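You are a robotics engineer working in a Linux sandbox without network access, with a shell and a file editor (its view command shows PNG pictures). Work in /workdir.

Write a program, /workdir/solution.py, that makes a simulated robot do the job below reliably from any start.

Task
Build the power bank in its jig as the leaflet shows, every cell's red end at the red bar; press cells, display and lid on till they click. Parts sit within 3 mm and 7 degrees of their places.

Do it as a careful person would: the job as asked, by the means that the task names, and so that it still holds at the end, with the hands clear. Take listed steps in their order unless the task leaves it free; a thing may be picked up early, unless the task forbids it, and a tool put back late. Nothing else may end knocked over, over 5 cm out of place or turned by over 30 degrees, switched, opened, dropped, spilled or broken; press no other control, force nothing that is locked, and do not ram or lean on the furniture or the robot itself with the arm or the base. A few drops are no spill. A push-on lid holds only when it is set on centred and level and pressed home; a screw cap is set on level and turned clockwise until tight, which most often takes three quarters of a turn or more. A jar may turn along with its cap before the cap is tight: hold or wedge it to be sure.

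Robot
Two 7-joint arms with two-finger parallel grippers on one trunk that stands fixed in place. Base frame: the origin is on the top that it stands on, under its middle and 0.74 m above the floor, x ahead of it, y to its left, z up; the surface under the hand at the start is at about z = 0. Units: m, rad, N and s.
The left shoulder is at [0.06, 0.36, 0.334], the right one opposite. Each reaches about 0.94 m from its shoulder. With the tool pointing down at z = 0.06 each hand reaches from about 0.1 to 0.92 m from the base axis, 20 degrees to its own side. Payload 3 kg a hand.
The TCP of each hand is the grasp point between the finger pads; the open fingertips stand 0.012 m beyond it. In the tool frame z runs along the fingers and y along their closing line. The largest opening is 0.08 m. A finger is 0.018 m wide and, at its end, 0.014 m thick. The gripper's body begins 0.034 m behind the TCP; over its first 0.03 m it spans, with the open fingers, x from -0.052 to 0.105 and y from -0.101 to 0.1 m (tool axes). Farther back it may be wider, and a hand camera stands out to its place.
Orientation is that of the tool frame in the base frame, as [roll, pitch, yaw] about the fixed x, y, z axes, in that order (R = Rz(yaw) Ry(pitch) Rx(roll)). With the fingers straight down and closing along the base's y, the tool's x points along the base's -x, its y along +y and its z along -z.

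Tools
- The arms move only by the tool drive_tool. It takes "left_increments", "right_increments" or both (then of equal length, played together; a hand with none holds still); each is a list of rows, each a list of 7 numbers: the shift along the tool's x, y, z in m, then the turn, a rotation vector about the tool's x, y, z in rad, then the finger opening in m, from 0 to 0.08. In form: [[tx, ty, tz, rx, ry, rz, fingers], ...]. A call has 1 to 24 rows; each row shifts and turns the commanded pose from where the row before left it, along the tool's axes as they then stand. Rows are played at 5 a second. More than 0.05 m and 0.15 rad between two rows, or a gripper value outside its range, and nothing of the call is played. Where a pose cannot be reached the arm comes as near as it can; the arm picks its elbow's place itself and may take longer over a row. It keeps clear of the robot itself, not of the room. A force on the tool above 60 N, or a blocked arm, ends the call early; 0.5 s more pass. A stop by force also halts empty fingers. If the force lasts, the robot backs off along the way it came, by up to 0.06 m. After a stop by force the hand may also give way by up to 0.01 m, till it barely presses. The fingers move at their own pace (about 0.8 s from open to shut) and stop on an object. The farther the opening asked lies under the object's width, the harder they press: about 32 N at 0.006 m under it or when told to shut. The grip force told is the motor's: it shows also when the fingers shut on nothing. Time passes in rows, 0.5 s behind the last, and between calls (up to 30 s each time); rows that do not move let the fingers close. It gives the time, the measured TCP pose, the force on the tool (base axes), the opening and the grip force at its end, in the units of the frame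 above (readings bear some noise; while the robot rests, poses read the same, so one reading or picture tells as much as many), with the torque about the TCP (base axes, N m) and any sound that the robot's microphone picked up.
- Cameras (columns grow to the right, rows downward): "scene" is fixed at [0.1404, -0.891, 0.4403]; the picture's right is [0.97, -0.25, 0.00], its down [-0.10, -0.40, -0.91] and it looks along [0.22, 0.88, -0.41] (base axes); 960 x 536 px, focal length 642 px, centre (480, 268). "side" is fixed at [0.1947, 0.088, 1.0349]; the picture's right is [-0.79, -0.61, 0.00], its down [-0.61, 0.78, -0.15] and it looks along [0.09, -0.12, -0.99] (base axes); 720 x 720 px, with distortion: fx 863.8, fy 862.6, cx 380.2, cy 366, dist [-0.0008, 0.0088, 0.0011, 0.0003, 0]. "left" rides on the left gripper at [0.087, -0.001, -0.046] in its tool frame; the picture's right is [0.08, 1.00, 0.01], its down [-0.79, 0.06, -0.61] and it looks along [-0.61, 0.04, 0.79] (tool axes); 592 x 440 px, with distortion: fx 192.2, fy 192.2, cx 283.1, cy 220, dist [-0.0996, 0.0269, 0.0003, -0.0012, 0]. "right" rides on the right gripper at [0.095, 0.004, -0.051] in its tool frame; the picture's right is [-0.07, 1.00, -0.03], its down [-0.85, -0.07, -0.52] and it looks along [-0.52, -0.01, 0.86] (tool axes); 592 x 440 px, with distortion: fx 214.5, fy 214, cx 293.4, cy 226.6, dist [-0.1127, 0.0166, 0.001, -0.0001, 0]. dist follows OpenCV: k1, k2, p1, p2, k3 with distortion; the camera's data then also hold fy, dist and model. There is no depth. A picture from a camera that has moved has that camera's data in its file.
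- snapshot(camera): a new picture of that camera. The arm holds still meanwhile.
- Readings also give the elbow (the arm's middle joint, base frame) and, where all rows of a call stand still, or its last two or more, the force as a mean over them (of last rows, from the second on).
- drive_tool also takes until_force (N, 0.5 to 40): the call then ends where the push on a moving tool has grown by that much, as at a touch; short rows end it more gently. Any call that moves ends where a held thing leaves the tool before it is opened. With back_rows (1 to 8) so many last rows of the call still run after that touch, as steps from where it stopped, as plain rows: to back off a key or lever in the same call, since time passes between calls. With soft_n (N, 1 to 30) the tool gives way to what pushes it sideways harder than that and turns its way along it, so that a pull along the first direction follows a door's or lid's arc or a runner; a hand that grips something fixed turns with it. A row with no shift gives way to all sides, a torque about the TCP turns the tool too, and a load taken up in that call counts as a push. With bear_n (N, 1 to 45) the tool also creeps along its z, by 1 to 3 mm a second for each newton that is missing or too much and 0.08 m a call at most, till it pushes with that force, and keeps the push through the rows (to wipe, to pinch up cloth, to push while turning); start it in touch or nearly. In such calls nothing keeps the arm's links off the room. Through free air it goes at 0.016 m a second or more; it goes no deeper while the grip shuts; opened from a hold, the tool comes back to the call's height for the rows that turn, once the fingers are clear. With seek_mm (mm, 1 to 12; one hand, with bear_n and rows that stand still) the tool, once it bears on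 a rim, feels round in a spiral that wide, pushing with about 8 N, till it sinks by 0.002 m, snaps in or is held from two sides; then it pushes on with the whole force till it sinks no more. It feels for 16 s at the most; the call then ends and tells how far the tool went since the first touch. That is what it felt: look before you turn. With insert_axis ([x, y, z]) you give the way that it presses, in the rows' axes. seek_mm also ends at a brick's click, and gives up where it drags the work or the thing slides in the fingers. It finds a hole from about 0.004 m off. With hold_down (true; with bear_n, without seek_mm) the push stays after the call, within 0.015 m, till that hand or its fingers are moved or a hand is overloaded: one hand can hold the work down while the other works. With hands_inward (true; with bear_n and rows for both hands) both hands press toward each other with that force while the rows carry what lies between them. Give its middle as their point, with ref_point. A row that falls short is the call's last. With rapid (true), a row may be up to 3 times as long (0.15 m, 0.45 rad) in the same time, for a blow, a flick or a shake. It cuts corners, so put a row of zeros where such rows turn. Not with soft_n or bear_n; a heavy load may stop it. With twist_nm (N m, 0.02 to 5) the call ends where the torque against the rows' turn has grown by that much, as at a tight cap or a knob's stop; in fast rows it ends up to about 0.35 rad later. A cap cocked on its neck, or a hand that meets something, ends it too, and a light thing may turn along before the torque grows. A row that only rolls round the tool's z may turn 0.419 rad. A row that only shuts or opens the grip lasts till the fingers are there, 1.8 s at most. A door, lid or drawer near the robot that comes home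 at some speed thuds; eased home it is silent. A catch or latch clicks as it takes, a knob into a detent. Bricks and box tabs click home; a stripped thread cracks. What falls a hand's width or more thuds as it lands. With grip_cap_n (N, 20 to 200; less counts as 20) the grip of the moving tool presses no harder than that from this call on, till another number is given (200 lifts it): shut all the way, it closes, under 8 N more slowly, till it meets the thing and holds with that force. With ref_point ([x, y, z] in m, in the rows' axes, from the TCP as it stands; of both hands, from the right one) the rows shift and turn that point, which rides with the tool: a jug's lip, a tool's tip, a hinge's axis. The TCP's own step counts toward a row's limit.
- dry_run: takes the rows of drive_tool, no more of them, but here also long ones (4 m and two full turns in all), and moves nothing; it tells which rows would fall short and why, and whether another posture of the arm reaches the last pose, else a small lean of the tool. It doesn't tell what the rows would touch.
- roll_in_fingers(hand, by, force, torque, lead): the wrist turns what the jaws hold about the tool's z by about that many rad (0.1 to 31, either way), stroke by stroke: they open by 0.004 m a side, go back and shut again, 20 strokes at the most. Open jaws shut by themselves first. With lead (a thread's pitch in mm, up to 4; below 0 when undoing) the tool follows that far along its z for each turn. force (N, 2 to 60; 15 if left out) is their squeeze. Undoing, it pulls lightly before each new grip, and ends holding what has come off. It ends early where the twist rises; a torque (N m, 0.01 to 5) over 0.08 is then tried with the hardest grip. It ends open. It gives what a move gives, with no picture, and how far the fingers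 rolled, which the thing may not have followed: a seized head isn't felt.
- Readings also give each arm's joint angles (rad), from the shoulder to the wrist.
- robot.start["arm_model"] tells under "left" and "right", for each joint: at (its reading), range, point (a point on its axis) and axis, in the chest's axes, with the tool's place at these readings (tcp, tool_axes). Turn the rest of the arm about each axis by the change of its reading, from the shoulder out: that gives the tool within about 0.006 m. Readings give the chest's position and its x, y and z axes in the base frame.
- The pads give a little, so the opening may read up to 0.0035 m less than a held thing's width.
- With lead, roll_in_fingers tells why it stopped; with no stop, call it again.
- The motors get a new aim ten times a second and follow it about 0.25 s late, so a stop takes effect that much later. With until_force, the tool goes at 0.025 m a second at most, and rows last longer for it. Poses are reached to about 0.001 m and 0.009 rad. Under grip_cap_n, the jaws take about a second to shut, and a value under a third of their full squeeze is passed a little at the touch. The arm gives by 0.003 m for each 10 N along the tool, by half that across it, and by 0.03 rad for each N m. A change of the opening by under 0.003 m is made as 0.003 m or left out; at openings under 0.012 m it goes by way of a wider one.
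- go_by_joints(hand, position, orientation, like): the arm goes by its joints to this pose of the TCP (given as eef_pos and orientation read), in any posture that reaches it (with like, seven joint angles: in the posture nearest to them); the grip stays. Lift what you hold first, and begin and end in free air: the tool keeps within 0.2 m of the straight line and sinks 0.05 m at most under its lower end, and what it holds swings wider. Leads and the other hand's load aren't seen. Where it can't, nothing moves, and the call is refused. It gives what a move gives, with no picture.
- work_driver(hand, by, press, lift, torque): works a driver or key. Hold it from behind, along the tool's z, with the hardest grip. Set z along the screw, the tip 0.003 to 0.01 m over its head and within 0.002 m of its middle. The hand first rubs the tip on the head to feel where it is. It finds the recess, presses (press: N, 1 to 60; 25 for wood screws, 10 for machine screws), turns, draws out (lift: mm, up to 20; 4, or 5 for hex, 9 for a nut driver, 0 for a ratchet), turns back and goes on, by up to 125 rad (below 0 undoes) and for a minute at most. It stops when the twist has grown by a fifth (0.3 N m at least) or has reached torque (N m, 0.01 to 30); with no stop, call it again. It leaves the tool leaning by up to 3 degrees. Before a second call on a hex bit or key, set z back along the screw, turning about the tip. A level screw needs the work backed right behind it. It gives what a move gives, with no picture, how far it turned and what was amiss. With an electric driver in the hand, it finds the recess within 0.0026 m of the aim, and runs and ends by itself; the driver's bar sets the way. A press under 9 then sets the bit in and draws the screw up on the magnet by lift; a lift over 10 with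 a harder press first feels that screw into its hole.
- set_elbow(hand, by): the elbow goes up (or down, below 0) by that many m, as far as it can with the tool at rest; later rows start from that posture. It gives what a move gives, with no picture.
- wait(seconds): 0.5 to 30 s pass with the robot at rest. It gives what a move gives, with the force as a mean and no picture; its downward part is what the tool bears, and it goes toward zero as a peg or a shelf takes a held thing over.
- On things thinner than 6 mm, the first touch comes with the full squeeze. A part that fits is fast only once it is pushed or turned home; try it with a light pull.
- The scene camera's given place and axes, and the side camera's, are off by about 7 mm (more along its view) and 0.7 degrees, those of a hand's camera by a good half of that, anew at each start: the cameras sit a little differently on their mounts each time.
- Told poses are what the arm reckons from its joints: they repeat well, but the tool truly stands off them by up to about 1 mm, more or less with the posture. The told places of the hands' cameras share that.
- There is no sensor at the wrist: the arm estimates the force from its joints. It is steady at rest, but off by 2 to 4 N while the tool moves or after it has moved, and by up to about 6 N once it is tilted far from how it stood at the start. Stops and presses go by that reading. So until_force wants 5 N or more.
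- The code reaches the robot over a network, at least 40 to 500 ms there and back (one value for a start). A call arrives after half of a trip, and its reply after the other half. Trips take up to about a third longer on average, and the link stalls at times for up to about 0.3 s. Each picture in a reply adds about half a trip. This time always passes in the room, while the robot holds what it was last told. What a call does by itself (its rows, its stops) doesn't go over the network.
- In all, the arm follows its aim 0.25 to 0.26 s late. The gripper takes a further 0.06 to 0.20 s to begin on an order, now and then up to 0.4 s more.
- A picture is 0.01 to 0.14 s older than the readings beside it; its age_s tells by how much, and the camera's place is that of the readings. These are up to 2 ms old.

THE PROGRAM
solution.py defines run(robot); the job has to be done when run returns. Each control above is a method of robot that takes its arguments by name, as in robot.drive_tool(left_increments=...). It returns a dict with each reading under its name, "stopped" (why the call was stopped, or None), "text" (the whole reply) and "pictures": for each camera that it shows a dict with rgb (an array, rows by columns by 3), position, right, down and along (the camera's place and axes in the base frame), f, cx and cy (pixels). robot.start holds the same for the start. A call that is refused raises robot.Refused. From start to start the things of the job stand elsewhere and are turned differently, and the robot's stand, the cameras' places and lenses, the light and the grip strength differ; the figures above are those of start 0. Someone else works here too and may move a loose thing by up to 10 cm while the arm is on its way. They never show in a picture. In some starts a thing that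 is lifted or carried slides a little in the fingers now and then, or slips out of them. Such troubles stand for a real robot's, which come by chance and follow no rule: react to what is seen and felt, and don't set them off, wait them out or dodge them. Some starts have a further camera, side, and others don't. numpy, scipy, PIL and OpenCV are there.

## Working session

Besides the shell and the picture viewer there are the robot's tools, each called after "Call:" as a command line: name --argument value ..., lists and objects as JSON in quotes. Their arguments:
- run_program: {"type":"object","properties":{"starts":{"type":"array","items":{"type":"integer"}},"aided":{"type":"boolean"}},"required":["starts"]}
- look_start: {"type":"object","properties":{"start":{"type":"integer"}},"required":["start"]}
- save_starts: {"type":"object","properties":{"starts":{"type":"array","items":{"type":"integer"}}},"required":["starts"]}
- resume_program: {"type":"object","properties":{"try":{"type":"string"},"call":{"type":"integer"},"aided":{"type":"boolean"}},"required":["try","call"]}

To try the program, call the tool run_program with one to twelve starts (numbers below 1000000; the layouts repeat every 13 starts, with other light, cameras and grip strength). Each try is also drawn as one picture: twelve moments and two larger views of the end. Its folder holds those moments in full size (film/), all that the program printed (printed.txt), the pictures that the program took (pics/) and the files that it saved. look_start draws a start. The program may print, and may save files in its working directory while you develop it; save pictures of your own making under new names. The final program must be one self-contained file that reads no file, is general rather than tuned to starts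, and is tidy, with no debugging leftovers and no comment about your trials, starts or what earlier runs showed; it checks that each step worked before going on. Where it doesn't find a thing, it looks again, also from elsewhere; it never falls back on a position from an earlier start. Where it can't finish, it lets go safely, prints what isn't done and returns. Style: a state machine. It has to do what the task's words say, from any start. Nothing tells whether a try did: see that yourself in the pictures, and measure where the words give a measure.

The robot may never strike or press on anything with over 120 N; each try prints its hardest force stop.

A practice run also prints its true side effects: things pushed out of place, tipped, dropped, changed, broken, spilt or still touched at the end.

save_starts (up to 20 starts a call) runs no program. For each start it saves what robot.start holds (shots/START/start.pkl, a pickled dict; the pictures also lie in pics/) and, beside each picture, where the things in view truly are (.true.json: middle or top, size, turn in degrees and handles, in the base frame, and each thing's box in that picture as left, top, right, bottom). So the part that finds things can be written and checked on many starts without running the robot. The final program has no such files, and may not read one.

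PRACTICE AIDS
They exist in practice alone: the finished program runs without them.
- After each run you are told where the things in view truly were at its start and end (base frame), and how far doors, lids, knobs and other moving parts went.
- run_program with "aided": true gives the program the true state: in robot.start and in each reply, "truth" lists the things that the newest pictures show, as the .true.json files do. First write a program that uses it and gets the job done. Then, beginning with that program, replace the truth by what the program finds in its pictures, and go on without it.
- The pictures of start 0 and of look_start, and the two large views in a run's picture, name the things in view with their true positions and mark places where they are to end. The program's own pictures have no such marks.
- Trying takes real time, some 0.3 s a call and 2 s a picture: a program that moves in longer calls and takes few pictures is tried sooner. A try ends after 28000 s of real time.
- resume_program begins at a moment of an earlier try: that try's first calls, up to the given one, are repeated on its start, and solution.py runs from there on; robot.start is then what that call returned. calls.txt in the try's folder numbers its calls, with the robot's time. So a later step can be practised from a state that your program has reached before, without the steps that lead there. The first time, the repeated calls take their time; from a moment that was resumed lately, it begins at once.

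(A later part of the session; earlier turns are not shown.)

Call:
run_program --starts '[184,185,186,187,188,190,196]'

```text
start 184: the program ran to its end; ended at 1187 s after 803 calls; force stops 0; side effects: none; picture: runs/048_start184/film.png
truly, at the start (base frame, m): power bank shell middle [0.463, 0.022, 0.008], turned -101.0 degrees; red contact bar middle [0.515, 0.235, 0.009], turned -94.0 degrees; black contact bar middle [0.477, 0.238, 0.009], turned -94.0 degrees; power bank board middle [0.38, -0.129, 0.012], turned -100.0 degrees; port plate middle [0.256, -0.121, 0.011], turned -10.0 degrees; cell strap middle [0.306, -0.16, 0.009], turned -100.0 degrees; lamp reflector middle [0.408, -0.3, 0.002], turned 50.0 degrees; power button middle [0.124, -0.074, 0.003], turned 153.0 degrees; round cell middle [0.321, 0.386, 0.006], turned -108.0 degrees; round cell middle [0.41, 0.243, 0.01], turned -94.0 degrees; round cell middle [0.407, 0.193, 0.01], turned -94.0 degrees; round cell middle [0.159, 0.243, 0.006], turned 33.0 degrees; round cell middle [0.242, 0.22, 0.008], turned -75.0 degrees; round cell middle [0.214, 0.134, 0.006], turned -150.0 degrees; charge display middle [0.551, -0.24, 0.002], turned 17.0 degrees; power bank lid middle [0.318, -0.308, 0.013], turned 62.0 degrees
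truly, at the end (base frame, m): power bank shell middle [0.329, 0.037, 0.015], turned -94.0 degrees; red contact bar middle [0.363, 0.057, 0.015], turned -94.0 degrees; black contact bar middle [0.299, 0.062, 0.015], turned -94.0 degrees; power bank board middle [0.325, -0.026, 0.018], turned -94.0 degrees; port plate middle [0.324, -0.049, 0.016], turned -94.0 degrees; cell strap middle [0.332, 0.06, 0.025], turned -94.0 degrees; lamp reflector middle [0.34, -0.037, 0.019], turned 17.0 degrees; power button middle [0.311, -0.015, 0.024], turned 139.0 degrees; round cell middle [0.329, 0.028, 0.015], turned -94.0 degrees; round cell middle [0.333, 0.092, 0.015], turned -94.0 degrees; round cell middle [0.335, 0.113, 0.015], turned -94.0 degrees; round cell middle [0.327, 0.007, 0.015], turned -94.0 degrees; round cell middle [0.33, 0.05, 0.015], turned -95.0 degrees; round cell middle [0.332, 0.071, 0.015], turned -94.0 degrees; charge display middle [0.333, -0.016, 0.02], turned 86.0 degrees; power bank lid middle [0.329, 0.037, 0.03], turned -94.0 degrees
Setback: the left hand has no clear way

start 185: the program ran to its end; ended at 835 s after 746 calls; force stops 0; side effects: none; picture: runs/048_start185/film.png
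truly, at the start (base frame, m): power bank shell middle [0.495, -0.02, 0.005], turned -89.0 degrees; red contact bar middle [0.504, 0.192, 0.006], turned -88.0 degrees; black contact bar middle [0.465, 0.19, 0.006], turned -88.0 degrees; power bank board middle [0.416, -0.187, 0.009], turned -88.0 degrees; port plate middle [0.288, -0.205, 0.008], turned 2.0 degrees; cell strap middle [0.346, -0.235, 0.006], turned -88.0 degrees; lamp reflector middle [0.204, -0.22, -0.001], turned 176.0 degrees; power button middle [0.346, -0.39, 0.0], turned -94.0 degrees; round cell middle [0.393, 0.24, 0.007], turned -88.0 degrees; round cell middle [0.395, 0.188, 0.007], turned -88.0 degrees; round cell middle [0.531, 0.124, 0.006], turned 161.0 degrees; round cell middle [0.2, 0.267, 0.003], turned 152.0 degrees; round cell middle [0.134, 0.081, 0.003], turned 13.0 degrees; round cell middle [0.324, 0.11, 0.007], turned 90.0 degrees; charge display middle [0.411, -0.145, 0.0], turned -85.0 degrees; power bank lid middle [0.499, -0.229, 0.019], turned -88.0 degrees
truly, at the end (base frame, m): power bank shell middle [0.335, -0.025, 0.013], turned -88.0 degrees; red contact bar middle [0.368, -0.001, 0.012], turned -88.0 degrees; black contact bar middle [0.3, -0.003, 0.012], turned -88.0 degrees; power bank board middle [0.338, -0.091, 0.015], turned -87.0 degrees; port plate middle [0.338, -0.115, 0.014], turned -88.0 degrees; cell strap middle [0.334, -0.001, 0.023], turned -88.0 degrees; lamp reflector middle [0.355, -0.101, 0.017], turned 89.0 degrees; power button middle [0.322, -0.081, 0.022], turned 23.0 degrees; round cell middle [0.333, 0.032, 0.012], turned -88.0 degrees; round cell middle [0.332, 0.054, 0.012], turned -88.0 degrees; round cell middle [0.336, -0.034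, 0.012], turned -88.0 degrees; round cell middle [0.336, -0.056, 0.012], turned -88.0 degrees; round cell middle [0.334, 0.01, 0.013], turned -88.0 degrees; round cell middle [0.335, -0.012, 0.012], turned -88.0 degrees; charge display middle [0.346, -0.08, 0.017], turned -87.0 degrees; power bank lid middle [0.335, -0.025, 0.028], turned -88.0 degrees

start 186: the program ran to its end; ended at 976 s after 742 calls; force stops 0; side effects: none; picture: runs/048_start186/film.png
truly, at the start (base frame, m): power bank shell middle [0.461, -0.002, 0.002], turned -88.0 degrees; red contact bar middle [0.491, 0.217, 0.003], turned -91.0 degrees; black contact bar middle [0.449, 0.218, 0.003], turned -91.0 degrees; power bank board middle [0.375, -0.154, 0.007], turned -91.0 degrees; port plate middle [0.238, -0.165, 0.005], turned -1.0 degrees; cell strap middle [0.298, -0.2, 0.003], turned -91.0 degrees; lamp reflector middle [0.218, -0.211, 0.0], turned -79.0 degrees; power button middle [0.23, 0.073, -0.003], turned 102.0 degrees; round cell middle [0.427, 0.36, 0.0], turned -126.0 degrees; round cell middle [0.375, 0.22, 0.004], turned -91.0 degrees; round cell middle [0.374, 0.165, 0.004], turned -91.0 degrees; round cell middle [0.277, 0.347, -0.001], turned -131.0 degrees; round cell middle [0.27, 0.221, 0.004], turned -91.0 degrees; round cell middle [0.269, 0.167, 0.004], turned -91.0 degrees; charge display middle [0.144, -0.16, -0.005], turned 96.0 degrees; power bank lid middle [0.387, -0.333, 0.008], turned 14.0 degrees
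truly, at the end (base frame, m): power bank shell middle [0.303, 0.011, 0.011], turned -91.0 degrees; red contact bar middle [0.339, 0.035, 0.01], turned -91.0 degrees; black contact bar middle [0.267, 0.037, 0.009], turned -91.0 degrees; power bank board middle [0.302, -0.059, 0.013], turned -91.0 degrees; port plate middle [0.301, -0.084, 0.011], turned -91.0 degrees; cell strap middle [0.304, 0.036, 0.021], turned -91.0 degrees; lamp reflector middle [0.319, -0.071, 0.015], turned -169.0 degrees; power button middle [0.285, -0.047, 0.02], turned -170.0 degrees; round cell middle [0.304, 0.072, 0.01], turned -91.0 degrees; round cell middle [0.304, 0.048, 0.01], turned -91.0 degrees; round cell middle [0.304, 0.095, 0.01], turned -91.0 degrees; round cell middle [0.302, -0.022, 0.01], turned -90.0 degrees; round cell middle [0.303, 0.001, 0.01], turned -91.0 degrees; round cell middle [0.303, 0.025, 0.01], turned -91.0 degrees; charge display middle [0.31, -0.048, 0.015], turned 89.0 degrees; power bank lid middle [0.303, 0.011, 0.026], turned -91.0 degrees

start 187: the program ran to its end; ended at 1082 s after 815 calls; force stops 0; side effects: none; picture: runs/048_start187/film.png
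truly, at the start (base frame, m): power bank shell middle [0.447, 0.035, 0.003], turned -90.0 degrees; red contact bar middle [0.463, 0.232, 0.004], turned -89.0 degrees; black contact bar middle [0.425, 0.232, 0.004], turned -89.0 degrees; power bank board middle [0.369, -0.146, 0.008], turned -89.0 degrees; port plate middle [0.245, -0.16, 0.006], turned 1.0 degrees; cell strap middle [0.301, -0.19, 0.004], turned -89.0 degrees; lamp reflector middle [0.147, -0.118, -0.003], turned 91.0 degrees; power button middle [0.213, -0.077, -0.001], turned 84.0 degrees; round cell middle [0.318, 0.368, 0.001], turned 147.0 degrees; round cell middle [0.358, 0.231, 0.005], turned -89.0 degrees; round cell middle [0.338, 0.141, 0.003], turned -115.0 degrees; round cell middle [0.175, 0.256, 0.001], turned -120.0 degrees; round cell middle [0.066, 0.14, 0.001], turned -91.0 degrees; round cell middle [0.164, 0.041, 0.001], turned 68.0 degrees; charge display middle [0.368, -0.072, -0.003], turned -166.0 degrees; power bank lid middle [0.395, -0.324, 0.008], turned 145.0 degrees
truly, at the end (base frame, m): power bank shell middle [0.293, 0.019, 0.011], turned -89.0 degrees; red contact bar middle [0.326, 0.042, 0.01], turned -89.0 degrees; black contact bar middle [0.26, 0.041, 0.01], turned -89.0 degrees; power bank board middle [0.294, -0.045, 0.013], turned -90.0 degrees; port plate middle [0.295, -0.067, 0.012], turned -89.0 degrees; cell strap middle [0.294, 0.043, 0.02], turned -89.0 degrees; lamp reflector middle [0.309, -0.055, 0.015], turned -158.0 degrees; power button middle [0.279, -0.034, 0.019], turned -23.0 degrees; round cell middle [0.293, 0.011, 0.011], turned -89.0 degrees; round cell middle [0.292, 0.075, 0.011], turned -89.0 degrees; round cell middle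 [0.292, 0.096, 0.01], turned -89.0 degrees; round cell middle [0.293, -0.01, 0.011], turned -88.0 degrees; round cell middle [0.293, 0.032, 0.011], turned -89.0 degrees; round cell middle [0.293, 0.053, 0.01], turned -89.0 degrees; charge display middle [0.302, -0.034, 0.015], turned -89.0 degrees; power bank lid middle [0.293, 0.019, 0.025], turned -89.0 degrees
Setback: the cell isn't where it was

start 188: the program ran to its end; ended at 1047 s after 847 calls; force stops 0; side effects: none; picture: runs/048_start188/film.png
truly, at the start (base frame, m): power bank shell middle [0.446, -0.065, 0.002], turned -98.0 degrees; red contact bar middle [0.462, 0.195, 0.003], turned -102.0 degrees; black contact bar middle [0.421, 0.203, 0.003], turned -102.0 degrees; power bank board middle [0.354, -0.207, 0.007], turned -97.0 degrees; port plate middle [0.217, -0.204, 0.005], turned -7.0 degrees; cell strap middle [0.273, -0.245, 0.003], turned -97.0 degrees; lamp reflector middle [0.31, -0.155, 0.004], turned 81.0 degrees; power button middle [0.158, -0.399, -0.003], turned -121.0 degrees; round cell middle [0.312, 0.281, 0.004], turned 170.0 degrees; round cell middle [0.349, 0.219, 0.004], turned -102.0 degrees; round cell middle [0.399, 0.044, 0.0], turned -28.0 degrees; round cell middle [0.286, 0.324, 0.003], turned 20.0 degrees; round cell middle [0.172, 0.245, 0.002], turned 84.0 degrees; round cell middle [0.174, 0.146, 0.002], turned -51.0 degrees; charge display middle [0.13, -0.054, -0.005], turned 85.0 degrees; power bank lid middle [0.375, -0.397, 0.011], turned 71.0 degrees
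truly, at the end (base frame, m): power bank shell middle [0.299, -0.037, 0.011], turned -97.0 degrees; red contact bar middle [0.338, -0.016, 0.01], turned -97.0 degrees; black contact bar middle [0.267, -0.007, 0.01], turned -97.0 degrees; power bank board middle [0.292, -0.106, 0.013], turned -97.0 degrees; port plate middle [0.289, -0.13, 0.011], turned -97.0 degrees; cell strap middle [0.303, -0.011, 0.021], turned -97.0 degrees; lamp reflector middle [0.308, -0.119, 0.015], turned 73.0 degrees; power button middle [0.277, -0.092, 0.02], turned -75.0 degrees; round cell middle [0.304, 0.0, 0.01], turned 83.0 degrees; round cell middle [0.307, 0.023, 0.01], turned -97.0 degrees; round cell middle [0.309, 0.047, 0.01], turned -96.0 degrees; round cell middle [0.295, -0.069, 0.011], turned -97.0 degrees; round cell middle [0.298, -0.046, 0.01], turned -97.0 degrees; round cell middle [0.301, -0.023, 0.01], turned -97.0 degrees; charge display middle [0.301, -0.095, 0.015], turned -97.0 degrees; power bank lid middle [0.299, -0.037, 0.026], turned -97.0 degrees
Setback: the right arm was stopped: stopped in row 4 (right hand): the held thing left the tool; the commanded pose is now the measured one
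Setback: the right arm was stopped: stopped in row 12 (right hand): the arm was blocked (arm near the robot's body); the commanded pose is now the measured one

start 190: the program ran to its end; ended at 1266 s after 973 calls; force stops 0; side effects: none; picture: runs/048_start190/film.png
truly, at the start (base frame, m): power bank shell middle [0.457, -0.075, 0.008], turned -90.0 degrees; red contact bar middle [0.525, 0.123, 0.009], turned -95.0 degrees; black contact bar middle [0.483, 0.127, 0.009], turned -95.0 degrees; power bank board middle [0.383, -0.238, 0.013], turned -95.0 degrees; port plate middle [0.245, -0.24, 0.011], turned -5.0 degrees; cell strap middle [0.303, -0.279, 0.009], turned -95.0 degrees; lamp reflector middle [0.434, -0.415, 0.001], turned -93.0 degrees; power button middle [0.548, -0.295, 0.003], turned -126.0 degrees; round cell middle [0.457, 0.266, 0.005], turned -131.0 degrees; round cell middle [0.409, 0.134, 0.01], turned -95.0 degrees; round cell middle [0.404, 0.079, 0.01], turned -95.0 degrees; round cell middle [0.337, 0.289, 0.005], turned -75.0 degrees; round cell middle [0.123, 0.15, 0.005], turned 18.0 degrees; round cell middle [0.176, 0.073, 0.005], turned 17.0 degrees; power bank lid middle [0.259, -0.412, 0.014], turned -58.0 degrees; leaflet middle [0.643, 0.011, 0.129], turned -94.0 degrees
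truly, at the end (base frame, m): power bank shell middle [0.322, -0.071, 0.016], turned -95.0 degrees; red contact bar middle [0.398, -0.053, -0.003], turned -95.0 degrees; black contact bar middle [0.244, -0.038, -0.003], turned -95.0 degrees; power bank board middle [0.316, -0.14, 0.019], turned -94.0 degrees; port plate middle [0.314, -0.166, 0.017], turned -95.0 degrees; cell strap middle [0.324, -0.045, 0.027], turned -94.0 degrees; lamp reflector middle [0.333, -0.152, 0.021], turned -88.0 degrees; power button middle [0.301, -0.128, 0.026], turned -170.0 degrees; round cell middle [0.325, -0.033, 0.016], turned 86.0 degrees; round cell middle [0.327, -0.01, 0.016], turned -95.0 degrees; round cell middle [0.329, 0.014, 0.016], turned -95.0 degrees; round cell middle [0.321, -0.08, 0.016], turned -95.0 degrees; round cell middle [0.319, -0.103, 0.016], turned -95.0 degrees; round cell middle [0.323, -0.056, 0.016], turned -95.0 degrees; power bank lid middle [0.322, -0.071, 0.032], turned -95.0 degrees; phone battery middle [0.361, 0.505, 0.01], turned -95.0 degrees
Setback: the right arm was stopped: stopped in row 11 (right hand): the held thing left the tool; the commanded pose is now the measured one
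Setback: the left hand has no clear way
Setback: the right arm was stopped: stopped in row 5 (right hand): the held thing left the tool; the commanded pose is now the measured one

start 196: the program ran to its end; ended at 1080 s after 1022 calls; force stops 0; side effects: none; picture: runs/048_start196/film.png
truly, at the start (base frame, m): power bank shell middle [0.413, -0.166, 0.006], turned -88.0 degrees; red contact bar middle [0.466, 0.049, 0.007], turned -87.0 degrees; black contact bar middle [0.425, 0.046, 0.007], turned -86.0 degrees; power bank board middle [0.381, -0.331, 0.011], turned -86.0 degrees; port plate middle [0.248, -0.352, 0.009], turned 4.0 degrees; cell strap middle [0.31, -0.382, 0.007], turned -86.0 degrees; lamp reflector middle [0.078, -0.225, 0.0], turned 49.0 degrees; power button middle [0.229, -0.523, 0.002], turned -3.0 degrees; round cell middle [0.255, 0.192, 0.004], turned 142.0 degrees; round cell middle [0.352, 0.042, 0.008], turned -86.0 degrees; round cell middle [0.481, -0.023, 0.008], turned -13.0 degrees; round cell middle [0.144, -0.067, 0.004], turned 138.0 degrees; round cell middle [0.249, 0.036, 0.008], turned -86.0 degrees; round cell middle [0.236, -0.043, 0.008], turned 105.0 degrees; charge display middle [0.228, -0.224, 0.0], turned -178.0 degrees; power bank lid middle [0.492, -0.465, 0.015], turned -6.0 degrees
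truly, at the end (base frame, m): power bank shell middle [0.297, -0.172, 0.015], turned -86.0 degrees; red contact bar middle [0.33, -0.144, 0.014], turned -86.0 degrees; black contact bar middle [0.26, -0.149, 0.014], turned -86.0 degrees; power bank board middle [0.301, -0.24, 0.017], turned -86.0 degrees; port plate middle [0.303, -0.265, 0.016], turned -86.0 degrees; cell strap middle [0.295, -0.146, 0.025], turned 94.0 degrees; lamp reflector middle [0.319, -0.25, 0.019], turned 50.0 degrees; power button middle [0.284, -0.23, 0.024], turned 71.0 degrees; round cell middle [0.299, -0.204, 0.014], turned -87.0 degrees; round cell middle [0.291, -0.089, 0.014], turned -86.0 degrees; round cell middle [0.296, -0.158, 0.014], turned -86.0 degrees; round cell middle [0.294, -0.135, 0.014], turned -86.0 degrees; round cell middle [0.293, -0.112, 0.014], turned -86.0 degrees; round cell middle [0.297, -0.181, 0.014], turned -87.0 degrees; charge display middle [0.309, -0.228, 0.019], turned 94.0 degrees; power bank lid middle [0.297, -0.172, 0.03], turned -86.0 degrees
Setback: the right arm was stopped: stopped in row 9 (right hand): the held thing left the tool; the commanded pose is now the measured one
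Setback: the shell sits askew
Setback: the left arm was stopped: stopped in row 4 (left hand): the held thing left the tool; the commanded pose is now the measured one
Setback: the left arm doesn't get to its place
```

```bash
cd /workdir; ls runs | tail -12; ls runs/048_start190 runs/048_start190/film; cat runs/048_start190/printed.txt; wc -l runs/048_start190/calls.txt; ls runs/048_start190/pics | wc -l; wc -l dev/src/*.py src/*.py 2>/dev/null
```

```text
045_start181
045_start182
045_start183
046_start170
047_start170
048_start184
048_start185
048_start186
048_start187
048_start188
048_start190
048_start196
runs/048_start190:
calls.txt
film
film.png
pics
printed.txt
solution.py

runs/048_start190/film:
00_0s.png
01_33s.png
02_80s.png
03_144s.png
04_207s.png
05_286s.png
06_442s.png
07_612s.png
08_755s.png
09_886s.png
10_1093s.png
11_1266s.png
Setback: the right arm was stopped: stopped in row 11 (right hand): the held thing left the tool; the commanded pose is now the measured one
Setback: the left hand has no clear way
Setback: the right arm was stopped: stopped in row 5 (right hand): the held thing left the tool; the commanded pose is now the measured one
973 runs/048_start190/calls.txt
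396
    74 src/a_head.py
   396 src/b_shapes.py
   439 src/c_vision.py
   307 src/d_find.py
   204 src/e_arm.py
   393 src/f_bench.py
   662 src/g_job.py
  2475 total
```

```bash
cd /workdir; cat mk.sh
```

```text
#!/bin/bash
# ./mk.sh [until] [resume state file]   -> dev solution;   ./mk.sh final -> clean solution
cd /workdir
if [ "$1" = final ]; then cat src/*.py > solution.py; else cat src/*.py dev/hook.py > solution.py; echo "UNTIL=${1:-99}; RESUME='$2'" >> solution.py; [ -n "$3" ] && cat $3 >> solution.py; fi
python -c "exec(open('solution.py').read())" && wc -l solution.py
```

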